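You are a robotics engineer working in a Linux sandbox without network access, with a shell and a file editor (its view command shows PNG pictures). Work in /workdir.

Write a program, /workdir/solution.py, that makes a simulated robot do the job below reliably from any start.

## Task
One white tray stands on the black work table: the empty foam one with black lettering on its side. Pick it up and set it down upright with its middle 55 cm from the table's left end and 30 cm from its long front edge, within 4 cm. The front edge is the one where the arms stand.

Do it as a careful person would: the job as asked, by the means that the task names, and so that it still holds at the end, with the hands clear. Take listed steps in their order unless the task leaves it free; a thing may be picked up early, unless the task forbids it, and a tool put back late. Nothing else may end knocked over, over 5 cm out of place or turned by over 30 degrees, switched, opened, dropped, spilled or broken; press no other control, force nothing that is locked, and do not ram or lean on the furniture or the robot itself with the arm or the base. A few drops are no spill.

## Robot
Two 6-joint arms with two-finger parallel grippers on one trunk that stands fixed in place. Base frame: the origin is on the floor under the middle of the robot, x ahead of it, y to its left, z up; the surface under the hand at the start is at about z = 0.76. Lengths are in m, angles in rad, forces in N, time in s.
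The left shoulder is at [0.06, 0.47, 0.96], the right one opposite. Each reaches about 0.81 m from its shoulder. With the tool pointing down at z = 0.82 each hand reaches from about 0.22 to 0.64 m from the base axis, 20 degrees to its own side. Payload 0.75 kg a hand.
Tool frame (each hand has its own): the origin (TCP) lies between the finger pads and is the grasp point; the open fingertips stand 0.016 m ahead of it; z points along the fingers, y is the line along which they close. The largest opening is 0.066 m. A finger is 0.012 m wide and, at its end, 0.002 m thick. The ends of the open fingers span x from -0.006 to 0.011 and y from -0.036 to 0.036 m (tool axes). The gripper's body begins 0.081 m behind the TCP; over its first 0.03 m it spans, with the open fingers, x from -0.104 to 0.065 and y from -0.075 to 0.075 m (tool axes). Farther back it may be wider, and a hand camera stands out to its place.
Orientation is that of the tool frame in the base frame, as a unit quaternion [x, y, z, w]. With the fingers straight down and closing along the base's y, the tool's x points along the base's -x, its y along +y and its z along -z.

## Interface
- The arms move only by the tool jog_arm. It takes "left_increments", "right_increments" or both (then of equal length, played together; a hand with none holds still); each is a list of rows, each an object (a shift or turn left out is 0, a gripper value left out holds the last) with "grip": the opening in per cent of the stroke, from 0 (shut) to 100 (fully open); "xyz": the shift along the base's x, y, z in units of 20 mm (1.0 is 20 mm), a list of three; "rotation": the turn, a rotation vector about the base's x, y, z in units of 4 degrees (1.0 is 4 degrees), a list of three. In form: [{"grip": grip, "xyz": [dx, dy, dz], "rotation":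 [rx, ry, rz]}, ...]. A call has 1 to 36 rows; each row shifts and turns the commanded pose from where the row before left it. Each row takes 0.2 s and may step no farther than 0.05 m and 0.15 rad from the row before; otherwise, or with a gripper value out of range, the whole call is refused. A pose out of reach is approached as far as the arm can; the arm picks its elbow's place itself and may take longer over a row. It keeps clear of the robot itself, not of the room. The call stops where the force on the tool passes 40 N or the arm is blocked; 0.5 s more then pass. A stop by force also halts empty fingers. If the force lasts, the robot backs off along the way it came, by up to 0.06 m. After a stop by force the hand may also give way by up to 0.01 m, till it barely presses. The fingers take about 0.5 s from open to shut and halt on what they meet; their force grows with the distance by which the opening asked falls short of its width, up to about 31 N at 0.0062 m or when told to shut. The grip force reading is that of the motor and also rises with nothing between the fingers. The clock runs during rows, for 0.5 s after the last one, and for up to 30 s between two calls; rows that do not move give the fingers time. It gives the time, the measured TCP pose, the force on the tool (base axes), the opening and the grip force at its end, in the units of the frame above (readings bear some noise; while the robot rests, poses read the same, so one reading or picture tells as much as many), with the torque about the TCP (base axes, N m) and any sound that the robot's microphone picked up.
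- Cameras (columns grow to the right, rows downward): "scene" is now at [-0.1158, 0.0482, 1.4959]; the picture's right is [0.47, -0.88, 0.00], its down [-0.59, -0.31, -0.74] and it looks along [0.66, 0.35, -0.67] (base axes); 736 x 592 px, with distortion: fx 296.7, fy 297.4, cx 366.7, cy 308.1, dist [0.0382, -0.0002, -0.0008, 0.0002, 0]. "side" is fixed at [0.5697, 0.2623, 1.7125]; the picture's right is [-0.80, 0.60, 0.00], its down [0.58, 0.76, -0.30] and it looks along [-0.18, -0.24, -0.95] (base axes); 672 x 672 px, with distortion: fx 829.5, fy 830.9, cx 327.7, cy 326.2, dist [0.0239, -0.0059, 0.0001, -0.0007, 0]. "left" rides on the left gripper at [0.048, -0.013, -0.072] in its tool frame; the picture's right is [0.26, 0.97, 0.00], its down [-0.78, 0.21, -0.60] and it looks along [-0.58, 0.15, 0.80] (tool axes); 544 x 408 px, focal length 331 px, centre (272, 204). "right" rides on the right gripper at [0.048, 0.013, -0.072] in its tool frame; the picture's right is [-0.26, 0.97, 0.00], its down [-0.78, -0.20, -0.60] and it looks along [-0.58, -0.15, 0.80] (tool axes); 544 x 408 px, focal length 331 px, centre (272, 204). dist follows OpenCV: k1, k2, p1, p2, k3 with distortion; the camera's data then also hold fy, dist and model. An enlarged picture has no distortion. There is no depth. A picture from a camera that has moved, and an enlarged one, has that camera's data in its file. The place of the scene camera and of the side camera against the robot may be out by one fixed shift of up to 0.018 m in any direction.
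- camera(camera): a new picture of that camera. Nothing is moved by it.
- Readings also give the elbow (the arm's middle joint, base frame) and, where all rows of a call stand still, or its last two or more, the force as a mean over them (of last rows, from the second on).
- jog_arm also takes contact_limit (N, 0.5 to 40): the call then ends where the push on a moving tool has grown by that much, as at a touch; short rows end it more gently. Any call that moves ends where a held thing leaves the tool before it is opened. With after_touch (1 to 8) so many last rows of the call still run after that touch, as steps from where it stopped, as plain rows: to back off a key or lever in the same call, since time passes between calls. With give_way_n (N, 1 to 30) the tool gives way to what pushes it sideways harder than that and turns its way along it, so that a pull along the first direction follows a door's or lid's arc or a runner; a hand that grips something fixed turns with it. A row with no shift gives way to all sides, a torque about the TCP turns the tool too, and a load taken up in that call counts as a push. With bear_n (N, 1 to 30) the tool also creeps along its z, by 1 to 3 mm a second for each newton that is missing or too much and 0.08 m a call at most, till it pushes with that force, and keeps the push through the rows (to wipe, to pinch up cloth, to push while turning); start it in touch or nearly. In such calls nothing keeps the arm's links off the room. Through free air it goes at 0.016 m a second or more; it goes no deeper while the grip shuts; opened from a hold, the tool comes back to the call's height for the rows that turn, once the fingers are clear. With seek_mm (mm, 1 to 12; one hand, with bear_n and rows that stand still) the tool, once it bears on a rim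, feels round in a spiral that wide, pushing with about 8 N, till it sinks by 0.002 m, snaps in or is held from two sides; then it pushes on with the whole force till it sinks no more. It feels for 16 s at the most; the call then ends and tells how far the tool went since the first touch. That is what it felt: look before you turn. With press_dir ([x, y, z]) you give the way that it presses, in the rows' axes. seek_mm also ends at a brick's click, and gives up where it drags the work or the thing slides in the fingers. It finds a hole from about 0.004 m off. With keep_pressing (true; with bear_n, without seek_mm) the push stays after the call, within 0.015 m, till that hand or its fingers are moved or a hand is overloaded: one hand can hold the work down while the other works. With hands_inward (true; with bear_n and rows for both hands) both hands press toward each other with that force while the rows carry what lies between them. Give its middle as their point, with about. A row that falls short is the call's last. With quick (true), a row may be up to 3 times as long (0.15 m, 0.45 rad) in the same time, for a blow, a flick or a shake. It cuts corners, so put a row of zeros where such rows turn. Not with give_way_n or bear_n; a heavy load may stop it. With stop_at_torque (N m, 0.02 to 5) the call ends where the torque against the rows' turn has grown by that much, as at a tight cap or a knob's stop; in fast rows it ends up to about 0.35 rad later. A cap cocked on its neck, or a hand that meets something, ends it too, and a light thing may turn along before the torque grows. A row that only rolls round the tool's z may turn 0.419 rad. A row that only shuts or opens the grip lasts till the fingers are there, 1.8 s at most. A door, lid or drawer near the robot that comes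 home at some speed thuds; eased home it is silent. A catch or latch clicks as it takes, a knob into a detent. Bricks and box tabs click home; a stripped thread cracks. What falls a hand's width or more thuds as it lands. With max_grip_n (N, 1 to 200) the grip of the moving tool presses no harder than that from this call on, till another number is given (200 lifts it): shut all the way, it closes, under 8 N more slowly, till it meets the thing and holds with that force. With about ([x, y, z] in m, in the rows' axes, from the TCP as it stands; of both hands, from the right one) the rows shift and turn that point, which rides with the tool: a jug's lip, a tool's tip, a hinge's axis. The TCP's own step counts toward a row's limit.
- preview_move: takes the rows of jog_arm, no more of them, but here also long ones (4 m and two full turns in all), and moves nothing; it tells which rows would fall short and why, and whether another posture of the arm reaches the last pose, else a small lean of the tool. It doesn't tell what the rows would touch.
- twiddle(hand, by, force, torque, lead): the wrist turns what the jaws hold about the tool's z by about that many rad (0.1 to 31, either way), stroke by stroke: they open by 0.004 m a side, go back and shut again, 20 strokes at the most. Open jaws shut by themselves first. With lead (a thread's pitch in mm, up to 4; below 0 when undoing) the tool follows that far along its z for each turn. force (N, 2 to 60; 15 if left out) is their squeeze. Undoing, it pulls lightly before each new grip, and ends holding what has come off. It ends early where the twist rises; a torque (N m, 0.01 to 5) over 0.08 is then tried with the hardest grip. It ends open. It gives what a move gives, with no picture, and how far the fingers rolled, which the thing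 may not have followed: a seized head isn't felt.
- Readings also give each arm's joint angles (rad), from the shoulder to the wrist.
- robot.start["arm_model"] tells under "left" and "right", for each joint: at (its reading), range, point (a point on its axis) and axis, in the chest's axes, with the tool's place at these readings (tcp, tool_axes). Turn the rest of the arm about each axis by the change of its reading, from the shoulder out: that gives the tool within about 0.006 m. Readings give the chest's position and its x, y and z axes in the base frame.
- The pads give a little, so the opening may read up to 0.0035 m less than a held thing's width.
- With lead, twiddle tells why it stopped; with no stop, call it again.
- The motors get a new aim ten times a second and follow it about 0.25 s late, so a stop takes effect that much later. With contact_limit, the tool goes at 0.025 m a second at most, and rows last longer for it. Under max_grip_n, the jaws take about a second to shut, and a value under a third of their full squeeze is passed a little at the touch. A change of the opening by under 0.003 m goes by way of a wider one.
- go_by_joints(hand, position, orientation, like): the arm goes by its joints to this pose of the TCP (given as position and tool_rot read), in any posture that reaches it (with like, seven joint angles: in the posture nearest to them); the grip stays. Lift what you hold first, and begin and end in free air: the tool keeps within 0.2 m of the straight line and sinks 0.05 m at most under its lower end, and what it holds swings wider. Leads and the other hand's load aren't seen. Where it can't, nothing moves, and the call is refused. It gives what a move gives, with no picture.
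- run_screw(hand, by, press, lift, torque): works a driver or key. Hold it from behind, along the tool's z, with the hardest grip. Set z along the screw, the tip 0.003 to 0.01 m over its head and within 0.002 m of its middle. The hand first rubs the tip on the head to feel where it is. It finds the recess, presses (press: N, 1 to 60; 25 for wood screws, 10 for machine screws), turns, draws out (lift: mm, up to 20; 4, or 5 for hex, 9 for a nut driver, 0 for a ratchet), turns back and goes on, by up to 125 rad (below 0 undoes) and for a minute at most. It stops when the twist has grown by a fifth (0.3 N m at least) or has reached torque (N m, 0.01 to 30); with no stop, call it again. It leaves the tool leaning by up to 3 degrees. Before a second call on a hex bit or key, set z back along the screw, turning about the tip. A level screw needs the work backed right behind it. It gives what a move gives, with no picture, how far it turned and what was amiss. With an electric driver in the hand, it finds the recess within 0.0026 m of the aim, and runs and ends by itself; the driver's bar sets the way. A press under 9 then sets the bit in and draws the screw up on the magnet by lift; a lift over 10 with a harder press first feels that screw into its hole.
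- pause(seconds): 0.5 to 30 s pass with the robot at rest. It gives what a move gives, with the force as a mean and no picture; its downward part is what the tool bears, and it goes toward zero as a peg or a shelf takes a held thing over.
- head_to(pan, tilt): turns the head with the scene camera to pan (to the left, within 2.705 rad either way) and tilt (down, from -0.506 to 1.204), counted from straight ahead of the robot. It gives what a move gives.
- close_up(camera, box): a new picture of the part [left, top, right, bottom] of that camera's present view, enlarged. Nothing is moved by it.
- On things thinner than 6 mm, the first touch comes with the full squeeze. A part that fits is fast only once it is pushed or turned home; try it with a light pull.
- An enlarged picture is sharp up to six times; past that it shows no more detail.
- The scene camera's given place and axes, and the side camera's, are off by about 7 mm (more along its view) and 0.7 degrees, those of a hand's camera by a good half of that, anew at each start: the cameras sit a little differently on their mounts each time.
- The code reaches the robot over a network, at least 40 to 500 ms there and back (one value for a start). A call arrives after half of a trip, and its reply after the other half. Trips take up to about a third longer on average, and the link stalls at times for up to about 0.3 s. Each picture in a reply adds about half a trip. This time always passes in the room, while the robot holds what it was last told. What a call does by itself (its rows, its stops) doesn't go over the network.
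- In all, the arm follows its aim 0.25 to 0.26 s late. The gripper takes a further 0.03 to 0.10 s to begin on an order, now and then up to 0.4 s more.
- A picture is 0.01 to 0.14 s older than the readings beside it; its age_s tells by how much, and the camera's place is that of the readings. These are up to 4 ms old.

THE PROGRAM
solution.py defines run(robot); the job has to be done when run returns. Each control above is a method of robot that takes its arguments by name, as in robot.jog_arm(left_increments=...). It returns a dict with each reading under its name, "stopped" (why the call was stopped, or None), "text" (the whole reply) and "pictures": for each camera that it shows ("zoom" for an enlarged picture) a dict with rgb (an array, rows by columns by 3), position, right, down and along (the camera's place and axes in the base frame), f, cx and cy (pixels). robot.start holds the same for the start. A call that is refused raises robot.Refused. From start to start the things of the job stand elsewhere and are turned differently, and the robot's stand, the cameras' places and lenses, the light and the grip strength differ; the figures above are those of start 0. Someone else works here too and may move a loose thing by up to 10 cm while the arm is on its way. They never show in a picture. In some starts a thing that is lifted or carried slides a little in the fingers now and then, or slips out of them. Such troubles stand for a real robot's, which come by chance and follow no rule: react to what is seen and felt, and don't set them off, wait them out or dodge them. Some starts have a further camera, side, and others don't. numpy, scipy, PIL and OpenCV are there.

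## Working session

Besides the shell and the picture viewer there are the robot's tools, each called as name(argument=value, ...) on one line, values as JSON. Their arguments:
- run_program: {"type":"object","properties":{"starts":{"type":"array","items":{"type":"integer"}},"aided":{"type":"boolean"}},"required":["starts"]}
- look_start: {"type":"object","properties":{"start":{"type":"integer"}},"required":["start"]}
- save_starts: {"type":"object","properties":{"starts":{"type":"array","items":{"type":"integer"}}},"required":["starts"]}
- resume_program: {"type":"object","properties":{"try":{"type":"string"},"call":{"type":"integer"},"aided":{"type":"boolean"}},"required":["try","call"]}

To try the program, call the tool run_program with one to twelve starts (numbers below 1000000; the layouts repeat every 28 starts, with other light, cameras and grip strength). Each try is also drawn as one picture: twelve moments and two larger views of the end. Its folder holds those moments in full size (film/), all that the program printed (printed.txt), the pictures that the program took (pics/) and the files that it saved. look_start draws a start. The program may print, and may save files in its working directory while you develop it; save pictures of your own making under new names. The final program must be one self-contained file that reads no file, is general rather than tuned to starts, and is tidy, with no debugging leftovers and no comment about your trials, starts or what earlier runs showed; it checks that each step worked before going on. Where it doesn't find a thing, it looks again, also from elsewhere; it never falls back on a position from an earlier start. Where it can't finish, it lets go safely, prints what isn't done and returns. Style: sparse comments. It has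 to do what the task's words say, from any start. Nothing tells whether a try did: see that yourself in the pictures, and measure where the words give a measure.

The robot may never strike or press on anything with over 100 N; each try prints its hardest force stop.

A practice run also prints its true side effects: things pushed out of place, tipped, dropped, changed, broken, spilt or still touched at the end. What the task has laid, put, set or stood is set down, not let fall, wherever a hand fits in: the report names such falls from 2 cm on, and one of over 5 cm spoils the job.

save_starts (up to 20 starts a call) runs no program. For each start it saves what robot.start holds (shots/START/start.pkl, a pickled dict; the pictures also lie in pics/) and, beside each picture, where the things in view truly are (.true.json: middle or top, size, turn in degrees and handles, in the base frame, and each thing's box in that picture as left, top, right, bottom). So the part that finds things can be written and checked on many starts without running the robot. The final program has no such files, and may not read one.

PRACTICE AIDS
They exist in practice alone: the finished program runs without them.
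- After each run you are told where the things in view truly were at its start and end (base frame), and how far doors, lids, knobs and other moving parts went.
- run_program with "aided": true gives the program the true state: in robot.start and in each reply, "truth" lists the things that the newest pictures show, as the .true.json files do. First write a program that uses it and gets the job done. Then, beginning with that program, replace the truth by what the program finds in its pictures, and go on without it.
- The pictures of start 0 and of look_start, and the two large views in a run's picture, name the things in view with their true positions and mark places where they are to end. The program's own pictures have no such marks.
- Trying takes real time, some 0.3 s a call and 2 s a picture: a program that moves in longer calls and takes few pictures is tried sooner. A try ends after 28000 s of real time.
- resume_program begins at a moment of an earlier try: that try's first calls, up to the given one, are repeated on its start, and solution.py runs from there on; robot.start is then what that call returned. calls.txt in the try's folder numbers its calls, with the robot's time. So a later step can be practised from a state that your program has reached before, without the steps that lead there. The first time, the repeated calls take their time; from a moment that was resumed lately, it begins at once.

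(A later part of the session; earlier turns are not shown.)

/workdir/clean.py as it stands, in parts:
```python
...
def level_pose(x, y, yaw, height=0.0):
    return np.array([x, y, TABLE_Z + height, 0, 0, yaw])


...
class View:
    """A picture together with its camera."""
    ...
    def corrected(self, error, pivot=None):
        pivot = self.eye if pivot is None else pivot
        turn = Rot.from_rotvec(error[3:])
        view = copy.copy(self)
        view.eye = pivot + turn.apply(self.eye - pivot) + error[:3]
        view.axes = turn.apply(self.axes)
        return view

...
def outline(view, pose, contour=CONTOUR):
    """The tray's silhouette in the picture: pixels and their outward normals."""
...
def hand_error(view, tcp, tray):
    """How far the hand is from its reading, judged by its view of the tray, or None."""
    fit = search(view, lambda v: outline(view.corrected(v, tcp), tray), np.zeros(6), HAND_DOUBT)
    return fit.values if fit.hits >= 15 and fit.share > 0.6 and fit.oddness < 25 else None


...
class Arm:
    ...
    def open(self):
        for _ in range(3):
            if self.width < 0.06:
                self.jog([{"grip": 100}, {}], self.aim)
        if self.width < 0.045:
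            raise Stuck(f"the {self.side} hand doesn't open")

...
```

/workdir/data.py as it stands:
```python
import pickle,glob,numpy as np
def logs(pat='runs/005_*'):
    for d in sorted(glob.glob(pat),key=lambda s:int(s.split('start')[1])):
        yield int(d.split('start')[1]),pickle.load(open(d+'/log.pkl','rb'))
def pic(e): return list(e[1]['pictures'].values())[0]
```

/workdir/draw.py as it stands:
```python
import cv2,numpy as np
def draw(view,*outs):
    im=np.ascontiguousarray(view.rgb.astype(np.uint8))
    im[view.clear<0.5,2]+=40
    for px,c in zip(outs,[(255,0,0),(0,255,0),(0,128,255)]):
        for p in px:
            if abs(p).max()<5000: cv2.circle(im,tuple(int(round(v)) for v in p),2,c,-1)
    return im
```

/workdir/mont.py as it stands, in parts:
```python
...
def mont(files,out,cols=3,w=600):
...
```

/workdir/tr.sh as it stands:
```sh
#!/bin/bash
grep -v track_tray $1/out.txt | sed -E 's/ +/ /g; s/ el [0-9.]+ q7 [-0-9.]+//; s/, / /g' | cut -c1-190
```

```bash
cd /workdir; ./tr.sh runs/007_start22 | sed -n 9,19p; echo; ./tr.sh runs/007_start2 | awk '/plan right/{n++} n==1' | sed -n 9,22p; echo; grep -A12 "grasp True" runs/007_start13/out.txt | grep track | head -4; ls runs/007_start13/pics/*.png | sed -n 5,16p | xargs -n1 basename | tr '\n' ' '; ls runs/007_start22/pics/*.png | sed -n 5,16p | xargs -n1 basename | tr '\n' ' '
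cat >> data.py <<'E'
import json
from PIL import Image
def load(f):
    d=json.load(open(f[:-4]+'.json')); d['rgb']=np.array(Image.open(f).convert('RGB')); return d
E
cat > t5.py <<'E'
from clean import *; from data import *; from draw import *; from mont import mont
P=sorted(glob.glob('runs/007_start13/pics/*.png'))[4:]
v=View(load([p for p in P if 'left' in p][0]),'left'); tray=level_pose(0.606,0.189,1.728); tcp=np.array([0.299,0.4878,1.1616])
c=hand_error(v,tcp,tray); print(c)
ims=[draw(v,outline(v.corrected(c,tcp),tray)[0])]
Z=[p for p in P if 'zoom' in p]; ims.append(Z[8])
P=sorted(glob.glob('runs/007_start22/pics/*.png'))[4:]
ims+= [[p for p in P if 'right' in p][1],[p for p in P if 'zoom' in p][4]]
mont(ims,'pics/a.jpg',2,640)
E
sed -i 's/im\[view.clear<0.5,2\]+=40/im[view.clear<0.5,2]=120/' draw.py; python3 t5.py
```

```text
 plan right [0.188 0.08 0.074] -0.2 from [0.489 0.137 3.164] to [ 0.56 -0.143 3.164] 10 goal [ 0.56 -0.143]
19.5 right 20 [0.3026 0.0507 0.9338] [-12.7 -24.1 -4.8] w 0.066 | T [0.482 0.128 0.815] -179.0 0 0.76
 hand_error [ 0.003 0.002 0.001 0.015 -0.012 -0.005] (36 1.0 0.2)
21.2 right 2 [0.2996 0.0501 0.9152] [0.9 2.8 6.0] w 0.066 | T [0.482 0.128 0.815] -179.0 0 0.76
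 hand_error [ 0.004 0.001 0.001 0.015 -0.004 0.001] (37 1.0 0.2)
23.5 right 4 [0.2976 0.0503 0.9016] [3.3 4.7 6.2] w 0.066 | T [0.482 0.128 0.815] -179.0 0 0.76
27.3 right 16 [0.2977 0.0495 0.8293] [3.1 4.1 6.4] w 0.066 | T [0.482 0.128 0.815] -179.0 0 0.76
30.7 right 4 [0.2968 0.0496 0.8272] [-7.3 -13.6 2.4] w 0.025 | T [0.488 0.1 0.815] 174.0 0 0.76
 watch True [0.186 0.079 0.068] air -0.001
 grasp False
32.7 right 2 [0.2969 0.0495 0.8266] [6.8 12.5 0.5] w 0.0658 | T [0.489 0.1 0.815] 174.0 0 0.76

 watch True [-0.001 0.132 0.074] air -0.004
 grasp True
91.7 right 8 [0.3482 -0.0925 0.8527] [-0.7 -1.4 -8.6] w 0.0237 | T [0.467 -0.058 0.825] 110.0 5 0.759
 watch True [-0.002 0.131 0.073] air -0.001
93.8 right 3 [0.3506 -0.0926 0.8576] [-3.5 -4.7 -5.6] w 0.0234 | T [0.469 -0.059 0.827] 110.0 6 0.759
 watch True [-0.001 0.131 0.074] air -0.0
96.1 right 3 [0.3498 -0.0919 0.8583] [1.9 1.1 -7.7] w 0.0234 | T [0.469 -0.059 0.828] 110.0 6 0.758
 watch True [-0.001 0.131 0.074] air 0.0
98.3 right 3 [0.3501 -0.0922 0.8621] [2.9 3.2 -8.9] w 0.0234 | T [0.469 -0.06 0.832] 110.0 6 0.758
 watch True [-0. 0.131 0.073] air 0.003
102.2 right 12 [0.3459 -0.0969 0.8322] [7.1 9.4 10.0] w 0.0237 | T [0.467 -0.064 0.815] 110.0 0 0.76
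 watch True [0. 0.132 0.074] air -0.005
104.4 right 2 [0.3451 -0.0977 0.8311] [3.0 4.0 4.9] w 0.0656 | T [0.467 -0.064 0.815] 110.0 0 0.76
107.4 right 11 [0.3431 -0.1002 0.9221] [-0.7 0.1 -8.6] w 0.0656 | T [0.467 -0.064 0.815] 110.0 0 0.76

    track_tray [0.592 0.191 0.772 0.039 0.015 1.718] (102, 0.85, 4.6)
    track_tray [0.597 0.192 0.776 0.059 0.019 1.716] (104, 0.87, 3.6)
    track_tray [0.597 0.192 0.777 0.048 0.034 1.729] (102, 0.85, 4.8)
    track_tray [0.594 0.191 0.778 0.04  0.047 1.727] (103, 0.86, 6.3)
006_scene.png 007_zoom.png 008_zoom.png 011_left.png 012_zoom.png 015_left.png 016_zoom.png 018_left.png 019_zoom.png 025_zoom.png 027_zoom.png 030_zoom.png 006_scene.png 007_zoom.png 008_zoom.png 010_left.png 011_zoom.png 014_right.png 015_zoom.png 017_right.png 018_zoom.png 023_zoom.png 030_scene.png 031_zoom.png [-0.00816195  0.00356107 -0.00199546  0.09404837  0.08621713  0.09142609]
```

View /workdir/pics/a.jpg

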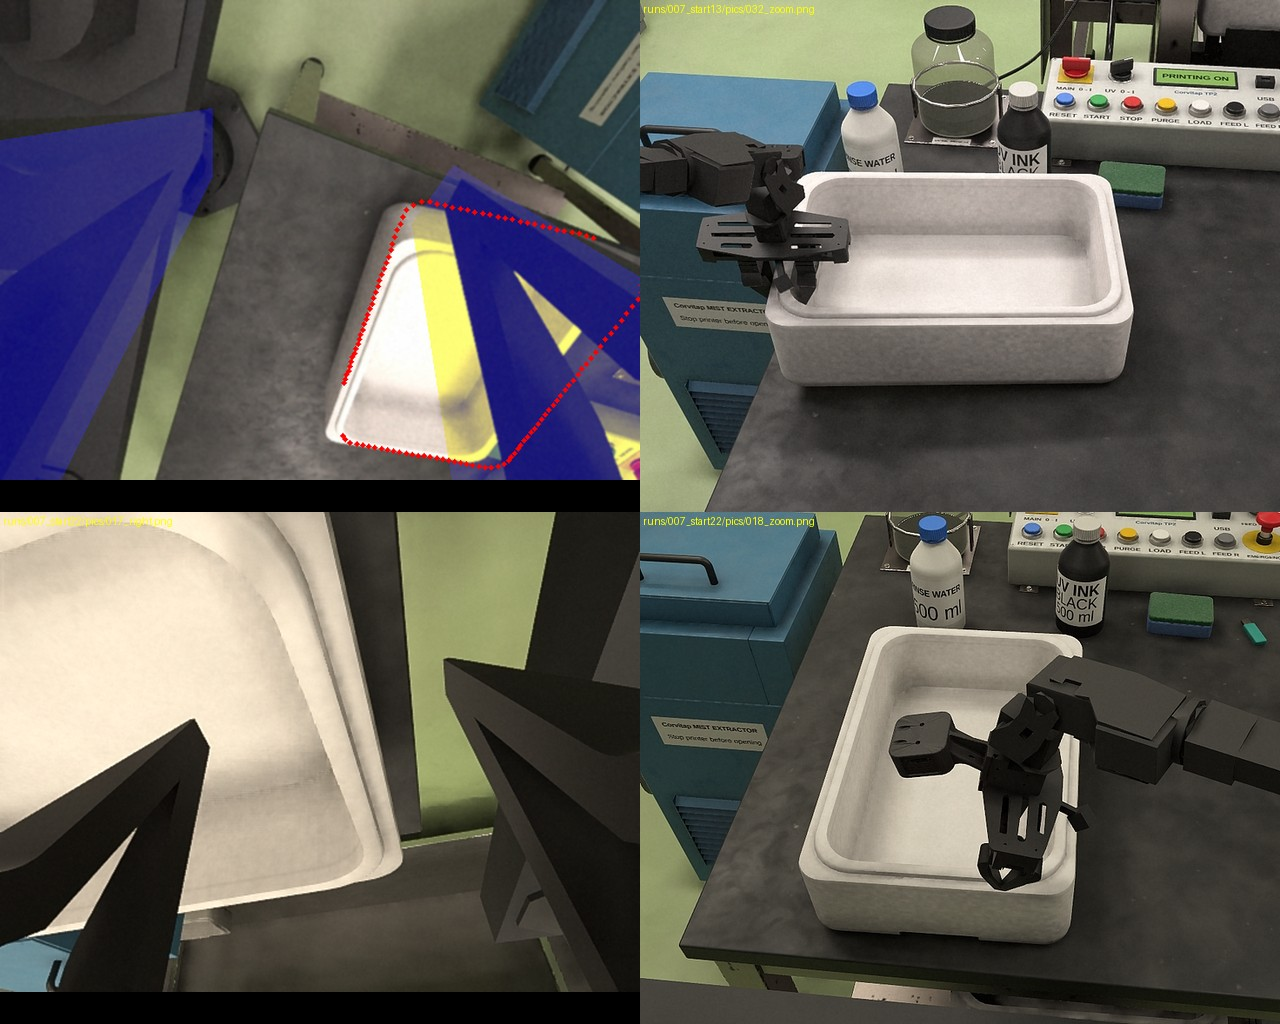

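```bash
cd /workdir && cat clean.py
```

```text
"""Carries the white foam tray to its place on the work table.

Places are reckoned as the head camera sees them. The tray's outline ties each hand's
camera, and with it the hand itself and the table's front edge, to that view.
"""
import copy
import itertools
from collections import namedtuple

import cv2
import numpy as np
from scipy.ndimage import gaussian_filter1d, map_coordinates
from scipy.spatial.transform import Rotation as Rot

FROM_FRONT, FROM_LEFT = 0.30, 0.55
TOLERANCE, CLOSE_ENOUGH = 0.04, 0.018
MAX_ROUNDS = 12
TABLE_Z = 0.76
UP = np.array([0.0, 0.0, 1.0])

# The tray. Its pose is x, y, z of its underside's middle, tilt about x and y, and yaw.
HALF = np.array([0.2, 0.1375, 0.0])
CORNER_RADIUS, WALL, WALL_FOOT, WALL_TOP = 0.028, 0.024, 0.003, 0.0965

GRIP_FORCE = 14  # a hard squeeze crushes the foam
GRIP_HEIGHT = 0.074
HOVER = 0.10
LIFT = 0.033
LAG = 0.007  # a sinking hand comes to rest this far above its aim
MAX_REACH = 0.565  # level distance from shoulder to wrist
STAND_FRONT = 0.17
DOWN = Rot.from_quat([0, 1, 0, 0])

# What the open fingers cover in the left hand's picture; the right one's is mirrored.
FINGERS = ([[-40, 125], [180, 92], [180, 150], [45, 420], [-40, 420]],
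           [[385, 140], [350, 190], [385, 420], [590, 420], [590, 262]])
HEAD_DOUBT = np.full(6, 0.01)
HAND_DOUBT = np.array([0.012, 0.012, 0.006, 0.06, 0.06, 0.06])
HEAD_AIMS = ((0.1, 0.85), (0.5, 0.8), (-0.4, 0.8))

Fit = namedtuple("Fit", "values hits share oddness")
Edge = namedtuple("Edge", "angle distance")
Grip = namedtuple("Grip", "side point normal lean")


class Stuck(Exception):
    pass


# ---------------------------------------------------------------- geometry

def heading(angle):
    return np.stack([np.cos(angle), np.sin(angle), np.zeros_like(angle)], -1)


def about_z(angle):
    return Rot.from_rotvec(np.multiply.outer(angle, UP))


def attitude(pose):
    return Rot.from_rotvec([pose[3], pose[4], 0]) * about_z(pose[5])


def level_pose(x, y, yaw, height=0.0):
    return np.array([x, y, TABLE_Z + height, 0, 0, yaw])


def place_of(pose):
    return pose[[0, 1, 5]]


def apart(a, b):
    return np.linalg.norm(a[:2] - b[:2])


def unmoved(pose, before, limit):
    return pose is not None and apart(pose, before) + 0.2 * abs(pose[5] - before[5]) < limit


def tray_contour():
    core = HALF - CORNER_RADIUS
    points, normals = [], []
    for k in range(4):
        out, along = heading(k * np.pi / 2), heading((k + 1) * np.pi / 2)
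        steps = [(s, out) for s in np.linspace(-1, 1, 32 if k % 2 else 22)]
        steps += [(1, heading((k + part) * np.pi / 2)) for part in (0.25, 0.5, 0.75)]
        points += [core * (out + s * along) + CORNER_RADIUS * n for s, n in steps]
        normals += [n for _, n in steps]
    return np.array(points), np.array(normals)


CONTOUR, NORMALS = tray_contour()


def air_under(pose):
    return attitude(pose).apply(CONTOUR)[:, 2].min() + pose[2] - TABLE_Z


def gap_to_tray(points, place):
    local = about_z(-place[2]).apply(points - [*place[:2], 0])
    beyond = (np.abs(local) - HALF + CORNER_RADIUS)[:, :2]
    inside = np.minimum(beyond.max(1), 0)
    return np.linalg.norm(np.maximum(beyond, 0), axis=1) + inside - CORNER_RADIUS


# ---------------------------------------------------------------- seeing

class View:
    """A picture together with its camera."""

    def __init__(self, picture, hand=None):
        self.rgb = cv2.GaussianBlur(picture["rgb"].astype(np.float32), (0, 0), 0.8)
        self.white = self.rgb.min(axis=2)
        self.eye = np.array(picture["position"], float)
        self.axes = np.array([picture[k] for k in ("right", "down", "along")], float)
        self.focal = np.array([picture["f"], picture.get("fy", picture["f"])])
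        self.centre = np.array([picture["cx"], picture["cy"]])
        self.dist = picture.get("dist", np.zeros(5))
        self.size = np.array(self.white.shape[::-1])
        self.clear = np.ones(self.white.shape, np.float32)
        if hand:
            cv2.fillPoly(self.clear, [np.array(f, np.int32) for f in FINGERS], 0)
        if hand == "right":
            self.clear = self.clear[:, ::-1]

    def project(self, points):
        q = (points - self.eye) @ self.axes.T
        x, y = (q[..., i] / np.maximum(q[..., 2], 1e-3) for i in (0, 1))
        k1, k2, p1, p2, k3 = self.dist
        r2 = np.minimum(x * x + y * y, 4.0)
        gain = 1 + r2 * (k1 + r2 * (k2 + r2 * k3))
        u = x * gain + 2 * p1 * x * y + p2 * (r2 + 2 * x * x)
        v = y * gain + 2 * p2 * x * y + p1 * (r2 + 2 * y * y)
        return np.stack([u, v], -1) * self.focal + self.centre

    def corrected(self, error, pivot=None):
        pivot = self.eye if pivot is None else pivot
        turn = Rot.from_rotvec(error[3:])
        view = copy.copy(self)
        view.eye = pivot + turn.apply(self.eye - pivot) + error[:3]
        view.axes = turn.apply(self.axes)
        return view

    def tint(self, tray):
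        """How coloured each pixel is, with the tray's rim as the white reference."""
        rim = attitude(tray).apply(CONTOUR - WALL / 2 * NORMALS + WALL_TOP * UP) + tray[:3]
        colours = np.stack([sample(self.rgb[..., i], self.project(rim)) for i in range(3)], 1)
        colours = colours[colours.sum(1) >= 0.6 * colours.sum(1).max()] + 1
        rgb = self.rgb / np.median(colours / colours.mean(1, keepdims=True), axis=0)
        return np.ptp(rgb, axis=2) / (rgb.max(axis=2) + 20)


def sample(image, pixels):
    return map_coordinates(image, [pixels[..., 1], pixels[..., 0]], order=1)


def outline(view, pose, contour=CONTOUR):
    """The tray's silhouette in the picture: pixels and their outward normals."""
    turn = attitude(pose).as_matrix()
    rays = contour - (view.eye - pose[:3]) @ turn
    height = np.where((rays * NORMALS).sum(1) > 0, WALL_TOP, WALL_FOOT)
    points = (contour + np.outer(height, UP)) @ turn.T + pose[:3]
    pixels = view.project(points)
    along = view.project(points + 1e-3 * np.cross(UP, NORMALS) @ turn.T) - pixels
    along /= np.linalg.norm(along, axis=1, keepdims=True) + 1e-12
    return pixels, along[:, ::-1] * [-1, 1]


def find_edges(view, pixels, normals, reach):
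    """The best step from bright to dark along each normal."""
    steps = np.arange(-reach - 4, reach + 4.1, 0.5)
    lines = pixels[:, None] + steps[:, None] * normals[:, None]
    level = sample(view.white, lines)
    clear = gaussian_filter1d(sample(view.clear, lines), 2.5) > 0.995
    fall = -gaussian_filter1d(level, 2.0, order=1)
    strength = fall / (gaussian_filter1d(level, 4.0) + 15)
    peak = (fall >= np.roll(fall, 1, 1)) & (fall > np.roll(fall, -1, 1))
    peak &= clear & (strength > 0.04) & (np.abs(steps) <= reach)
    merit = peak * np.minimum(strength, 0.15) * (1 - 0.5 * np.abs(steps) / reach)
    return lines[np.arange(len(lines)), merit.argmax(1)], peak.any(1)


def snap(view, model, guess, prior, doubt, reaches):
    """Adjusts the model's values until its outline lies on the picture's edges."""
    def misses(values):
        return ((model(prior + values * doubt)[0] - edges) * normals).sum(1)

    scaled, unit = (guess - prior) / doubt, np.eye(len(guess))
    for reach in reaches:
        pixels, normals = model(prior + scaled * doubt)
        edges, found = find_edges(view, pixels, normals, reach)
        miss = misses(scaled)
        slope = np.stack([(misses(scaled + 1e-4 * d) - miss) / 1e-4 for d in unit], 1)
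        rest = miss / 2
        for _ in range(6):
            weighted = slope.T * found / (1 + (4 * rest / reach) ** 2) ** 2 / max(reach, 4)
            step = np.linalg.solve(weighted @ slope + unit, weighted @ miss + scaled)
            rest = miss - slope @ step
        scaled = scaled - step
    hits = np.sum(found & (np.abs(misses(scaled)) < 2))
    share = hits / max(np.sum(sample(view.clear, pixels) > 0.99), 1)
    return Fit(prior + scaled * doubt, hits, share, scaled @ scaled)


def search(view, model, prior, doubt):
    """Snaps the model from the most promising of many guesses around the prior."""
    pixels, normals = model(prior)
    near = (np.abs(pixels / view.size - 0.5) < 0.7).all(1)
    slope = np.array([(model(prior + 1e-4 * d)[0] - pixels) / 1e-4 for d in np.diag(doubt)])
    draws = np.random.default_rng(0).normal(0, 1.3, (5000, len(prior)))
    trials = pixels[near] + np.tensordot(draws, slope[:, near], 1)
    inner, outer = trials - 10 * normals[near], trials + 10 * normals[near]
    seen = sample(view.clear, inner) * sample(view.clear, outer) > 0.99
    step = np.log((sample(view.white, inner) + 15) / (sample(view.white, outer) + 15))
    scores = (np.clip(step, -0.3, 0.6) * seen).sum(1)
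    fits = [snap(view, model, prior + draw * doubt, prior, doubt, (24, 16, 8, 4, 3))
            for draw in [0, *draws[np.argsort(scores)[-7:]]]]
    return max(fits, key=lambda fit: fit.hits - fit.oddness / 2)


def spot_tray(view):
    """The tray's rough pose anywhere on the table, or None."""
    places = np.array(list(itertools.product(np.arange(0.28, 0.85, 0.02),
                                             np.arange(-0.7, 0.7, 0.02), [TABLE_Z])))
    level = np.log(view.white + 15)
    guesses, scores = [], []
    for yaw in np.arange(0, np.pi, np.pi / 18):
        normals = about_z(yaw).apply(NORMALS[::3])
        points = places[:, None] + about_z(yaw).apply(CONTOUR[::3])
        middle = (points + places[:, None]) / 2 + WALL_TOP * UP
        points[..., 2] += WALL_TOP * (((points - view.eye) * normals).sum(-1) > 0)
        inner, outer, middle = (sample(level, view.project(p)) for p in
                                (points - 0.02 * normals, points + 0.02 * normals, middle))
        score = (np.clip(np.minimum(inner, middle) - outer, -0.3, 0.9) * (outer > 0)).mean(1)
        guesses.append(np.array([*places[score.argmax(), :2], yaw]))
        scores.append(score.max())
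    fits = [snap(view, lambda v: outline(view, level_pose(*v)), guesses[i], guesses[i],
                 np.array([0.05, 0.05, 0.3]), (14, 10, 6, 4, 3))
            for i in np.argsort(scores)[-4:] if scores[i] > 0.4]
    best = max(fits, key=lambda fit: fit.hits, default=None)
    return level_pose(*best.values) if best and best.hits >= 50 else None


def track_tray(view, expected, grip=None):
    """The tray's pose near the expected one, or None. A grip squashes the foam a little."""
    give = np.outer((grip.point - CONTOUR) @ grip.normal, grip.normal) if grip else 0
    fit = search(view, lambda v: outline(view, v, CONTOUR + v[6] * give), np.r_[expected, 0.02],
                 np.array([0.015, 0.015, 0.012, 0.06, 0.06, 0.08, 0.012]))
    return fit.values[:6] if fit.hits >= 60 else None


def head_error(view, tray):
    """The head camera's mounting error, as far as the tray on the level table shows it."""
    fit = search(view, lambda v: outline(view.corrected(v[3:]), level_pose(*v[:3])),
                 np.r_[place_of(tray), np.zeros(6)], np.r_[0.02, 0.02, 0.06, HEAD_DOUBT])
    return fit.values[3:] if fit.hits >= 70 else None


def hand_error(view, tcp, tray):
    """How far the hand is from its reading, judged by its view of the tray, or None."""
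    fit = search(view, lambda v: outline(view.corrected(v, tcp), tray), np.zeros(6), HAND_DOUBT)
    return fit.values if fit.hits >= 15 and fit.share > 0.6 and fit.oddness < 25 else None


def table_edge(view, tray, angles):
    """The line where the dark top gives way to the coloured floor, by its outward normal."""
    coloured = np.clip((view.tint(tray) - 0.07) / 0.1, 0, 1)
    across, along = np.arange(0.03, 1.1, 0.002), np.arange(-0.6, 0.6, 0.01)
    best, best_score = None, 12.0
    for angle in angles:
        out, side = heading(angle), heading(angle + np.pi / 2)
        points = tray[:3] + across[:, None, None] * out + along[:, None] * side
        points = points[(points[..., 0] > STAND_FRONT - 0.05).any(1)]
        pixels = view.project(points)
        seen = (sample(view.clear, pixels) > 0.99) & (points[..., 0] > STAND_FRONT - 0.05)
        floor = sample(coloured, pixels) * seen
        top = (1 - floor) * seen * (sample(view.white, pixels) < 120)
        inside = np.minimum.reduce([top[:-14], top[5:-9], top[10:-4]])
        score = gaussian_filter1d(np.clip(inside + floor[14:] - 1, 0, 1).sum(1), 1.0)
        if score.max() > best_score:
            best = Edge(angle, across[score.argmax() + 12] + tray[:3] @ out)
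            best_score = score.max()
    # From beyond the edge, the table's side and frame would be taken for its top.
    return best if best and view.eye @ heading(best.angle) < best.distance + 0.02 else None


def clutter(view, tray, front, left):
    """Points of the table that aren't seen to be bare, and how much each one counts."""
    points = np.array(list(itertools.product(np.arange(STAND_FRONT, 0.95, 0.01),
                                             np.arange(-0.8, 0.8, 0.01), [TABLE_Z])))
    stand = points[:, 0] <= STAND_FRONT
    on_table = np.all([points @ heading(e.angle) < e.distance - 0.02 for e in (front, left)], 0)
    pixels = view.project(points)
    white = sample(view.white, pixels)
    busy = (sample(view.tint(tray), pixels) > 0.2) | (white > 1.6 * np.median(white[on_table]) + 25)
    cover = np.zeros_like(view.white)
    cv2.fillConvexPoly(cover, cv2.convexHull(outline(view, tray)[0].astype(np.int32)), 1)
    hidden = sample(cv2.dilate(cover, np.ones((7, 7))), pixels) > 0
    weights = np.where(hidden, 0.03, busy) * on_table * (gap_to_tray(points, place_of(tray)) > 0.01)
    weights[stand] = 3
    return points[weights > 0], weights[weights > 0]


# ---------------------------------------------------------------- planning

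def routes(start, goal, to_front):
    """Ways to the goal as rows of x, y, yaw: straight, or by a lane nearer the front edge."""
    for turn, lane in itertools.product(np.radians([0, -20, 20, -40, 40]), (None, 0, 0.04, 0.08)):
        end = np.array([*goal, start[2] + turn])
        corners = [start, end]
        if lane is not None:
            pull = max((end - start) @ to_front + lane, 0)
            corners[1:1] = [start + pull * to_front, end + lane * to_front]
        route = [start]
        for a, b in zip(corners, corners[1:]):
            steps = np.ceil(max(apart(a, b) / 0.05, abs(a[2] - b[2]) / 0.2) - 0.1)
            route += list(np.linspace(a, b, int(steps) + 1)[1:])
        yield np.array(route)


def route_cost(route, obstacles):
    points, weights = obstacles
    gaps = np.array([gap_to_tray(points, place) for place in route])
    closing = np.maximum(np.minimum(gaps[0], 0.05) - gaps.min(0), 0)
    length = sum(map(apart, route, route[1:]))
    return 8 * closing @ weights + 3 * length + 1.2 * abs(route[-1, 2] - route[0, 2])


def grips():
    """Pinches on the tray's walls, in its own frame, each with a cost for its awkwardness."""
    for side, wall, offset, lean in itertools.product(
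            ("left", "right"), range(4), np.linspace(-0.08, 0.08, 9), np.linspace(-0.2, 0.2, 5)):
        normal = heading(wall * np.pi / 2)
        point = (HALF - WALL / 2) * normal + offset * np.cross(UP, normal) + GRIP_HEIGHT * UP
        cost = 0.6 * (offset / 0.05) ** 2 + 0.8 * (lean / 0.2) ** 2 + 0.3 * (wall % 2 == 0)
        yield Grip(side, point, normal, lean), cost


def strain(grip, route, shoulder):
    """How hard it is for the arm to keep this grip at each place of the route."""
    turns = about_z(route[:, 2])
    wrist = grip.point + 0.2 * np.sin(grip.lean) * np.cross(grip.normal, UP)
    reach = np.linalg.norm((route + turns.apply(wrist) - shoulder)[:, :2], axis=1)
    far_side = np.maximum(turns.apply(grip.normal)[:, 0] - 0.3, 0)
    cost = (np.maximum(reach - 0.5, 0) / 0.05) ** 2 + 4 * far_side
    return np.where((reach > 0.2) & (reach < MAX_REACH), cost, np.inf)


def plan(tray, goal, to_front, obstacles, shoulders):
    """The next grip and route: to the goal, or to where the other hand can take over."""
    options, costs = zip(*grips())
    best, best_cost = None, np.inf
    for route in routes(place_of(tray), goal, to_front):
        base = route_cost(route, obstacles)
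        if base >= best_cost:
            continue
        table = np.array([strain(g, route, shoulders[g.side]) + c for g, c in zip(options, costs)])
        first = np.maximum.accumulate(table, 1)
        second = np.maximum.accumulate(table[:, ::-1], 1)[:, ::-1].min(0) + 3.0
        second[0], second[-1] = np.inf, 0
        total = base + first + second
        index, stop = np.unravel_index(total.argmin(), total.shape)
        if total[index, stop] < best_cost:
            best, best_cost = (options[index], route[:stop + 1]), total[index, stop]
    if best is None:
        raise Stuck("the tray or its place is out of reach")
    return best


def tool_pose(grip, tray, outward):
    """The hand's pose for a grip, with its camera looking along the wall toward outward."""
    turn = about_z(tray[5])
    normal = turn.apply(grip.normal)
    along = np.cross(UP, normal)
    along = along if along @ outward >= 0 else -along
    rotation = Rot.from_rotvec(grip.lean * normal) * about_z(np.arctan2(along[1], along[0])) * DOWN
    return turn.apply(grip.point) + [*tray[:2], TABLE_Z], rotation


# ---------------------------------------------------------------- moving

class Arm:
    def __init__(self, robot, side):
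        self.robot, self.side = robot, side
        start = robot.start
        self.shoulder = np.add(start["chest position"], start["arm_model"][side]["point"][1])
        inward = -np.sign(self.shoulder[1])
        self.rest_position = self.shoulder + [0.24, 0.02 * inward, 0.18]
        self.rest_rotation = about_z(inward * np.pi / 4) * DOWN
        self.error = np.zeros(6)
        self.read(start)
        self.aim = self.position, self.rotation

    def read(self, reply):
        self.position = np.array(reply[self.side + "_position"])
        self.rotation = Rot.from_quat(reply[self.side + "_tool_rot"])
        self.width = reply[self.side + "_grip_width"]

    def pose(self):
        return self.position + self.error[:3], Rot.from_rotvec(self.error[3:]) * self.rotation

    def jog(self, rows, aim, **options):
        reply = self.robot.jog_arm(**{self.side + "_increments": rows}, **options)
        self.read(reply)
        failed = (reply["stopped"] or "out of reach" in reply["text"]
                  or np.linalg.norm(self.position - aim[0]) > 0.05)
        self.aim = (self.position, self.rotation) if failed else aim
        return not failed

    def move(self, position, rotation, step=0.03, **options):
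        """Goes straight to a pose, turning by way of the wrist's middle range."""
        position = position - self.error[:3]
        rotation = Rot.from_rotvec(-self.error[3:]) * rotation
        ends = [(r * self.rest_rotation.inv()).as_rotvec() for r in (self.aim[1], rotation)]
        way = max(np.linalg.norm(position - self.aim[0]), np.linalg.norm(ends[1] - ends[0]) / 4)
        count = int(way / step) + 1
        points = np.linspace(self.aim[0], position, count + 1)
        turns = Rot.from_rotvec(np.linspace(*ends, count + 1)) * self.rest_rotation
        twists = (turns[1:] * turns[:-1].inv()).as_rotvec(degrees=True)
        rows = [{"xyz": (shift / 0.02).tolist(), "rotation": (twist / 4).tolist()}
                for shift, twist in zip(np.diff(points, axis=0), twists)]
        for first in range(0, count, 35):
            last = min(first + 35, count)
            if not self.jog(rows[first:last] + [{}], (points[last], turns[last]), **options):
                return False
        return True

    def rise(self, height):
        for _ in range(3):
            position, rotation = self.pose()
            if position[2] > height - 0.025:
                return
            self.move(np.array([*position[:2], height]), rotation, 0.012)
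        if self.pose()[0][2] < height - 0.035:
            raise Stuck(f"the {self.side} hand can't rise")

    def travel(self, position, rotation):
        return self.move(position, rotation) or self.move(position, rotation, 0.01)

    def park(self):
        if np.linalg.norm(self.pose()[0] - self.rest_position) > 0.04:
            self.rise(TABLE_Z + GRIP_HEIGHT + HOVER)
            if not self.travel(self.rest_position, self.rest_rotation):
                raise Stuck(f"the {self.side} arm can't draw back")

    def shut(self):
        self.jog([{"grip": 0}, {}, {}, {}], self.aim, max_grip_n=GRIP_FORCE)

    def open(self):
        for _ in range(3):
            if self.width < 0.06:
                self.jog([{"grip": 100}, {}], self.aim)
        if self.width < 0.045:
            raise Stuck(f"the {self.side} hand doesn't open")

    def holds_wall(self):
        return abs(self.width - WALL) < 0.007


class Job:
    def __init__(self, robot):
        self.robot = robot
        self.arms = {side: Arm(robot, side) for side in ("right", "left")}
        self.scene = self.head_error = self.tray = None
        self.front = self.left = self.goal = None
        self.grip = self.in_hand = None

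    def picture(self, camera):
        picture = self.robot.camera(camera=camera)["pictures"][camera]
        return View(picture, camera if camera in self.arms else None)

    def close_up(self, pose):
        middle = pose[:3] + WALL_TOP / 2 * UP
        depth = (middle - self.scene.eye) @ self.scene.axes[2]
        half = np.minimum(self.scene.focal * [0.38, 0.305] / depth, self.scene.size / 2 - 1)
        centre = np.clip(self.scene.project(middle), half, self.scene.size - half)
        box = [int(v) for v in (*(centre - half), *(centre + half))]
        return View(self.robot.close_up(camera="scene", box=box)["pictures"]["zoom"])

    def look(self, expected):
        view = self.close_up(expected).corrected(self.head_error)
        return track_tray(view, expected, self.grip)

    def locate(self):
        self.scene = self.picture("scene")
        rough = spot_tray(self.scene)
        if rough is not None and self.head_error is None:
            self.head_error = head_error(self.close_up(rough), rough)
        if rough is None or self.head_error is None:
            return False
        self.scene = self.scene.corrected(self.head_error)
        self.tray = self.look(rough)
        return self.tray is not None

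    def find_tray(self):
        if self.head_error is not None and (self.locate() or self.locate()):
            return
        for pan, tilt in HEAD_AIMS * 2:
            self.robot.head_to(pan=pan, tilt=tilt)
            self.robot.pause(seconds=0.5)
            self.head_error = self.goal = None
            if self.locate():
                return
        raise Stuck("the tray isn't to be seen on the table")

    def sight(self, arm):
        """Ties a hand to the tray by its camera. Gives the corrected view, or None."""
        view = self.picture(arm.side)
        before, self.tray = self.tray, self.look(self.tray)
        if self.tray is None:
            self.tray = before
            return None
        if not unmoved(self.tray, before, 0.006):
            return None
        error = hand_error(view, arm.position, level_pose(*place_of(self.tray)))
        if error is None:
            return None
        arm.error = error
        return view.corrected(error, arm.position)

    def survey(self):
        """Finds the goal from the table's edges. The stand can hide the front one from the head."""
        arm = self.arms["left"]
        front = left = None
        for x, beside, z, yaw in ((0.30, 0.30, 1.16, -1.57), (0.38, 0.24, 1.14, -1.75),
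                                  (0.27, 0.15, 1.14, 0.0), (0.27, 0.18, 1.12, -1.4)):
            spot = np.array([x, np.clip(self.tray[1] + beside, 0.2, 0.6), z])
            arm.travel(spot, about_z(yaw) * DOWN)
            view = self.sight(arm) or (self.locate() and self.sight(arm))
            if self.tray is None:
                return
            if not view:
                continue
            tray = level_pose(*place_of(self.tray))
            front = front or table_edge(view, tray, np.radians(np.arange(155, 205, 0.4)))
            for source in (self.scene, view) if front else ():
                left = left or table_edge(source, tray, [front.angle - np.pi / 2])
            if left:
                self.front, self.left = front, left
                self.goal = (heading(front.angle) * (front.distance - FROM_FRONT)
                             + heading(left.angle) * (left.distance - FROM_LEFT))[:2]
                return
        raise Stuck("the table's edges aren't to be seen")

    def grasp(self, grip, route):
        """Brings the fingers down astride the wall and shuts them."""
        arm, planned = self.arms[grip.side], self.tray
        midway = (route[0] + route[-1]) / 2
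        outward = about_z(planned[5] - midway[2]).apply(
            about_z(midway[2]).apply(grip.point) + midway - arm.shoulder)
        sighted = False
        for height in (HOVER, HOVER - 0.022):
            position, rotation = tool_pose(grip, self.tray, outward)
            if not arm.travel(position + height * UP, rotation):
                return False
            sighted = bool(self.sight(arm) or self.sight(arm))
            if not unmoved(self.tray, planned, 0.015):
                return False
        if not sighted:
            return False
        position, rotation = tool_pose(grip, self.tray, outward)
        arm.move(position + (HOVER - 0.035) * UP, rotation, 0.005)
        arm.move(position - LAG * UP, rotation, 0.005, contact_limit=9)
        if arm.pose()[0][2] > position[2] + 0.012:
            return False
        arm.shut()
        if not arm.holds_wall():
            return False
        self.grip = grip
        return self.watch(self.tray) and unmoved(self.tray, planned, 0.04)

    def watch(self, expected):
        """Sees how the tray sits in the hand; true while it is well held."""
        arm = self.arms[self.grip.side]
        pose = self.look(expected)
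        if pose is None:
            pose = self.look(self.tray)
        if pose is None:
            self.in_hand = None
            return False
        position, rotation = arm.pose()
        self.tray = pose
        back = attitude(pose).inv()
        self.in_hand = back.apply(position - pose[:3]), back * rotation
        point, turn = self.in_hand
        upright = Rot.from_rotvec(self.grip.lean * self.grip.normal).apply(UP)
        return (arm.holds_wall() and point[2] < WALL_TOP - 0.003
                and turn.apply(-UP) @ upright > np.cos(0.22))

    def bring(self, place, height, step):
        """Takes the held tray, level, to a place; true while it is well held."""
        target = level_pose(*place, height)
        point, turn = self.in_hand
        self.arms[self.grip.side].move(attitude(target).apply(point) + target[:3],
                                       attitude(target) * turn, step)
        return self.watch(level_pose(*place, max(height, 0)))

    def carry(self, route):
        for extra in (0, 0, 0.005, 0.01):
            if not self.bring(route[0], LIFT + extra, 0.006):
                return
            if air_under(self.tray) > 0.008:
                break
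        else:
            return
        for place in route[1:]:
            if not self.bring(place, LIFT, 0.012) or apart(self.tray, place) > 0.03:
                return
            if air_under(self.tray) < 0.008 and not self.bring(place, LIFT, 0.006):
                return
        self.tray[:2] = route[-1, :2]

    def set_down(self):
        arm, place = self.arms[self.grip.side], place_of(self.tray)
        for press in (0.002, 0.008, 0.014):
            if arm.width < 0.005:
                return
            if self.in_hand is None:
                position, rotation = arm.pose()
                position[2] = TABLE_Z + GRIP_HEIGHT - LAG
                arm.move(position, rotation, 0.005)
                return
            self.bring(place, -LAG - press, 0.005)
            if self.in_hand and self.tray[2] < TABLE_Z + 0.005:
                return

    def let_go(self):
        if self.grip and (self.in_hand is None or self.tray[2] > TABLE_Z + 0.005):
            self.set_down()
        self.grip = self.in_hand = None
        for arm in self.arms.values():
            arm.open()
            arm.park()

    def do(self):
        shoulders = {side: arm.shoulder for side, arm in self.arms.items()}
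        for _ in range(MAX_ROUNDS):
            self.let_go()
            self.find_tray()
            if self.goal is None:
                self.survey()
            if self.goal is None:
                continue
            if apart(self.tray, self.goal) < CLOSE_ENOUGH:
                break
            obstacles = clutter(self.scene, self.tray, self.front, self.left)
            grip, route = plan(self.tray, self.goal, heading(self.front.angle), obstacles, shoulders)
            if self.grasp(grip, route):
                self.carry(route)
        else:
            self.let_go()
            self.find_tray()
        if self.goal is None or apart(self.tray, self.goal) > TOLERANCE:
            raise Stuck("the tray couldn't be brought to its place")
        if np.hypot(*self.tray[3:5]) > 0.08:
            raise Stuck("the tray doesn't stand level")


def run(robot):
    job = Job(robot)
    try:
        job.do()
        print(f"Done: the tray stands {100 * apart(job.tray, job.goal):.1f} cm from its place.")
    except (Stuck, robot.Refused) as trouble:
        print(f"Not done, the tray isn't set in its place: {trouble}.")
        try:
            job.let_go()
        except (Stuck, robot.Refused) as further:
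            print(f"The hands aren't clear: {further}.")
```

```bash
cd /workdir && cat tail.py tr.sh data.py truth.py t4.py t5.py draw.py mont.py; ls; ls runs
```

```text
# ======== development tracing
def _trace():
    import time
    np.set_printoptions(precision=3, suppress=True, linewidth=200)
    def out(*a):
        with open('out.txt', 'a') as f: print(*a, file=f)
    g = globals(); state = {}
    class Spy:
        def __init__(s, r): s.r = r; s.start = r.start; s.Refused = r.Refused
        def __getattr__(s, n):
            def call(**k):
                r = getattr(s.r, n)(**k)
                t = [t for t in r.get('truth') or [] if t['name'] == 'white tray']
                tt = ('| T', t[0]['centre'], t[0]['yaw'], t[0]['tilt'], t[0]['foot_top_z'][0]) if t else ()
                if n == 'jog_arm':
                    h = 'left' if 'left_increments' in k else 'right'
                    out(r['clock'], h, len(k[h + '_increments']), r[h + '_position'], r[h + '_force'], 'w', r[h + '_grip_width'], 'el', r[h + '_joint angles'][3], 'q7', r[h + '_joint angles'][6], 'STOP ' + r['stopped'] if r['stopped'] else '', ['NOTE ' + l for l in r['text'].split('\n') if not l.startswith(('left_', 'right_', 'chest', 'clock', 'head', 'stopped')) and 'allow' not in l] or '', *tt)
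                return r
            return call
    def wrap(owner, name, show):
        f = owner[name] if isinstance(owner, dict) else getattr(owner, name)
        def w(*a, **k):
            r = f(*a, **k); m = show(r, *a)
            if m is not None: out('   ', name, *m)
            return r
        owner.__setitem__(name, w) if isinstance(owner, dict) else setattr(owner, name, w)
    wrap(g, 'search', lambda r, *a: state.update(fit=(int(r.hits), round(float(r.share), 2), round(float(r.oddness), 1))))
    for n in ('track_tray', 'head_error', 'hand_error'): wrap(g, n, lambda r, *a: (r, state['fit']))
    wrap(g, 'spot_tray', lambda r, *a: (r,))
    wrap(g, 'table_edge', lambda r, *a: (r and (round(float(np.degrees(r.angle)), 1), round(float(r.distance), 3)),))
    wrap(g, 'plan', lambda r, *a: (r[0].side, r[0].point, round(r[0].lean, 2), 'from', r[1][0], 'to', r[1][-1], len(r[1]), 'goal', a[1]))
    wrap(Job, 'grasp', lambda r, *a: (r,))
    wrap(Job, 'watch', lambda r, s, *a: (r, s.in_hand and s.in_hand[0], 'air', round(air_under(s.tray), 3)))
    f = g['run']; g['run'] = lambda robot: f(Spy(robot))
_trace()
#!/bin/bash
grep -v track_tray $1/out.txt | sed -E 's/ +/ /g; s/ el [0-9.]+ q7 [-0-9.]+//; s/, / /g' | cut -c1-190
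import pickle,glob,numpy as np
def logs(pat='runs/005_*'):
    for d in sorted(glob.glob(pat),key=lambda s:int(s.split('start')[1])):
        yield int(d.split('start')[1]),pickle.load(open(d+'/log.pkl','rb'))
def pic(e): return list(e[1]['pictures'].values())[0]
import json
from PIL import Image
def load(f):
    d=json.load(open(f[:-4]+'.json')); d['rgb']=np.array(Image.open(f).convert('RGB')); return d
import json,glob,pickle
def things(s):
    out={}
    for f in sorted(glob.glob(f'shots/{s}/pics/*.true.json')):
        for t in json.load(open(f))['things']:
            out[t['name']]=t
    return out
def start(s): return pickle.load(open(f'shots/{s}/start.pkl','rb'))
from clean import *; import truth,time
np.set_printoptions(precision=3,suppress=True,linewidth=200)
for s in range(28):
    T=truth.things(s); t=T['white tray']; tb=T['work table']['top']
    tray=level_pose(*t['centre'][:2],np.radians(t['yaw'])); v=View(truth.start(s)['pictures']['scene'])
    f=Edge(np.pi,0.35-tb[0]); l=Edge(np.pi/2,tb[1]+0.9); goal=np.array([tb[0]-.05,tb[1]+.35])
    t0=time.time(); r=spot_tray(v)
    g,route=plan(tray,goal,heading(np.pi),clutter(v,tray,f,l),{'left':np.array([.06,.47,.96]),'right':np.array([.06,-.47,.96])})
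    print(s,None if r is None else round(apart(r,tray),3),g.side,g.point[:2],round(g.lean,1),route[0],route[-1],'minx',route[:,0].min().round(3),len(route),'RELAY' if apart(route[-1],goal)>.001 else '',round(time.time()-t0,1))
from clean import *; from data import *; from draw import *; from mont import mont
P=sorted(glob.glob('runs/007_start13/pics/*.png'))[4:]
v=View(load([p for p in P if 'left' in p][0]),'left'); tray=level_pose(0.606,0.189,1.728); tcp=np.array([0.299,0.4878,1.1616])
c=hand_error(v,tcp,tray); print(c)
ims=[draw(v,outline(v.corrected(c,tcp),tray)[0])]
Z=[p for p in P if 'zoom' in p]; ims.append(Z[8])
P=sorted(glob.glob('runs/007_start22/pics/*.png'))[4:]
ims+= [[p for p in P if 'right' in p][1],[p for p in P if 'zoom' in p][4]]
mont(ims,'pics/a.jpg',2,640)
import cv2,numpy as np
def draw(view,*outs):
    im=np.ascontiguousarray(view.rgb.astype(np.uint8))
    im[view.clear<0.5,2]=120
    for px,c in zip(outs,[(255,0,0),(0,255,0),(0,128,255)]):
        for p in px:
            if abs(p).max()<5000: cv2.circle(im,tuple(int(round(v)) for v in p),2,c,-1)
    return im
import sys
from PIL import Image, ImageDraw
def mont(files,out,cols=3,w=600):
    ims=[Image.open(f).convert('RGB') if isinstance(f,str) else Image.fromarray(f) for f in files]
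    ims=[i.resize((w,int(i.height*w/i.width)),Image.LANCZOS) for i in ims]
    h=max(i.height for i in ims); rows=(len(ims)+cols-1)//cols
    m=Image.new('RGB',(w*cols,h*rows))
    for k,i in enumerate(ims):
        if isinstance(files[k],str): ImageDraw.Draw(i).text((3,3),files[k][-40:],fill=(255,255,0))
        m.paste(i,(w*(k%cols),h*(k//cols)))
    m.save(out,quality=90)
if __name__=='__main__':
    mont(sys.argv[4:],sys.argv[1],int(sys.argv[2]),int(sys.argv[3]))
cal.py
clean.py
data.py
draw.py
mont.py
pics
runs
shots
solution.py
start0
t1.py
t2.py
t3.py
t4.py
t5.py
tail.py
tr.sh
truth.py
vis.py
003_start9
004_start0
005_start1
005_start11
005_start13
005_start14
005_start15
005_start2
005_start23
005_start24
005_start3
005_start5
005_start6
005_start9
006_start13
006_start14
006_start16
006_start18
006_start19
006_start4
006_start5
006_start6
007_start0
007_start1
007_start13
007_start19
007_start2
007_start22
007_start23
007_start3
```

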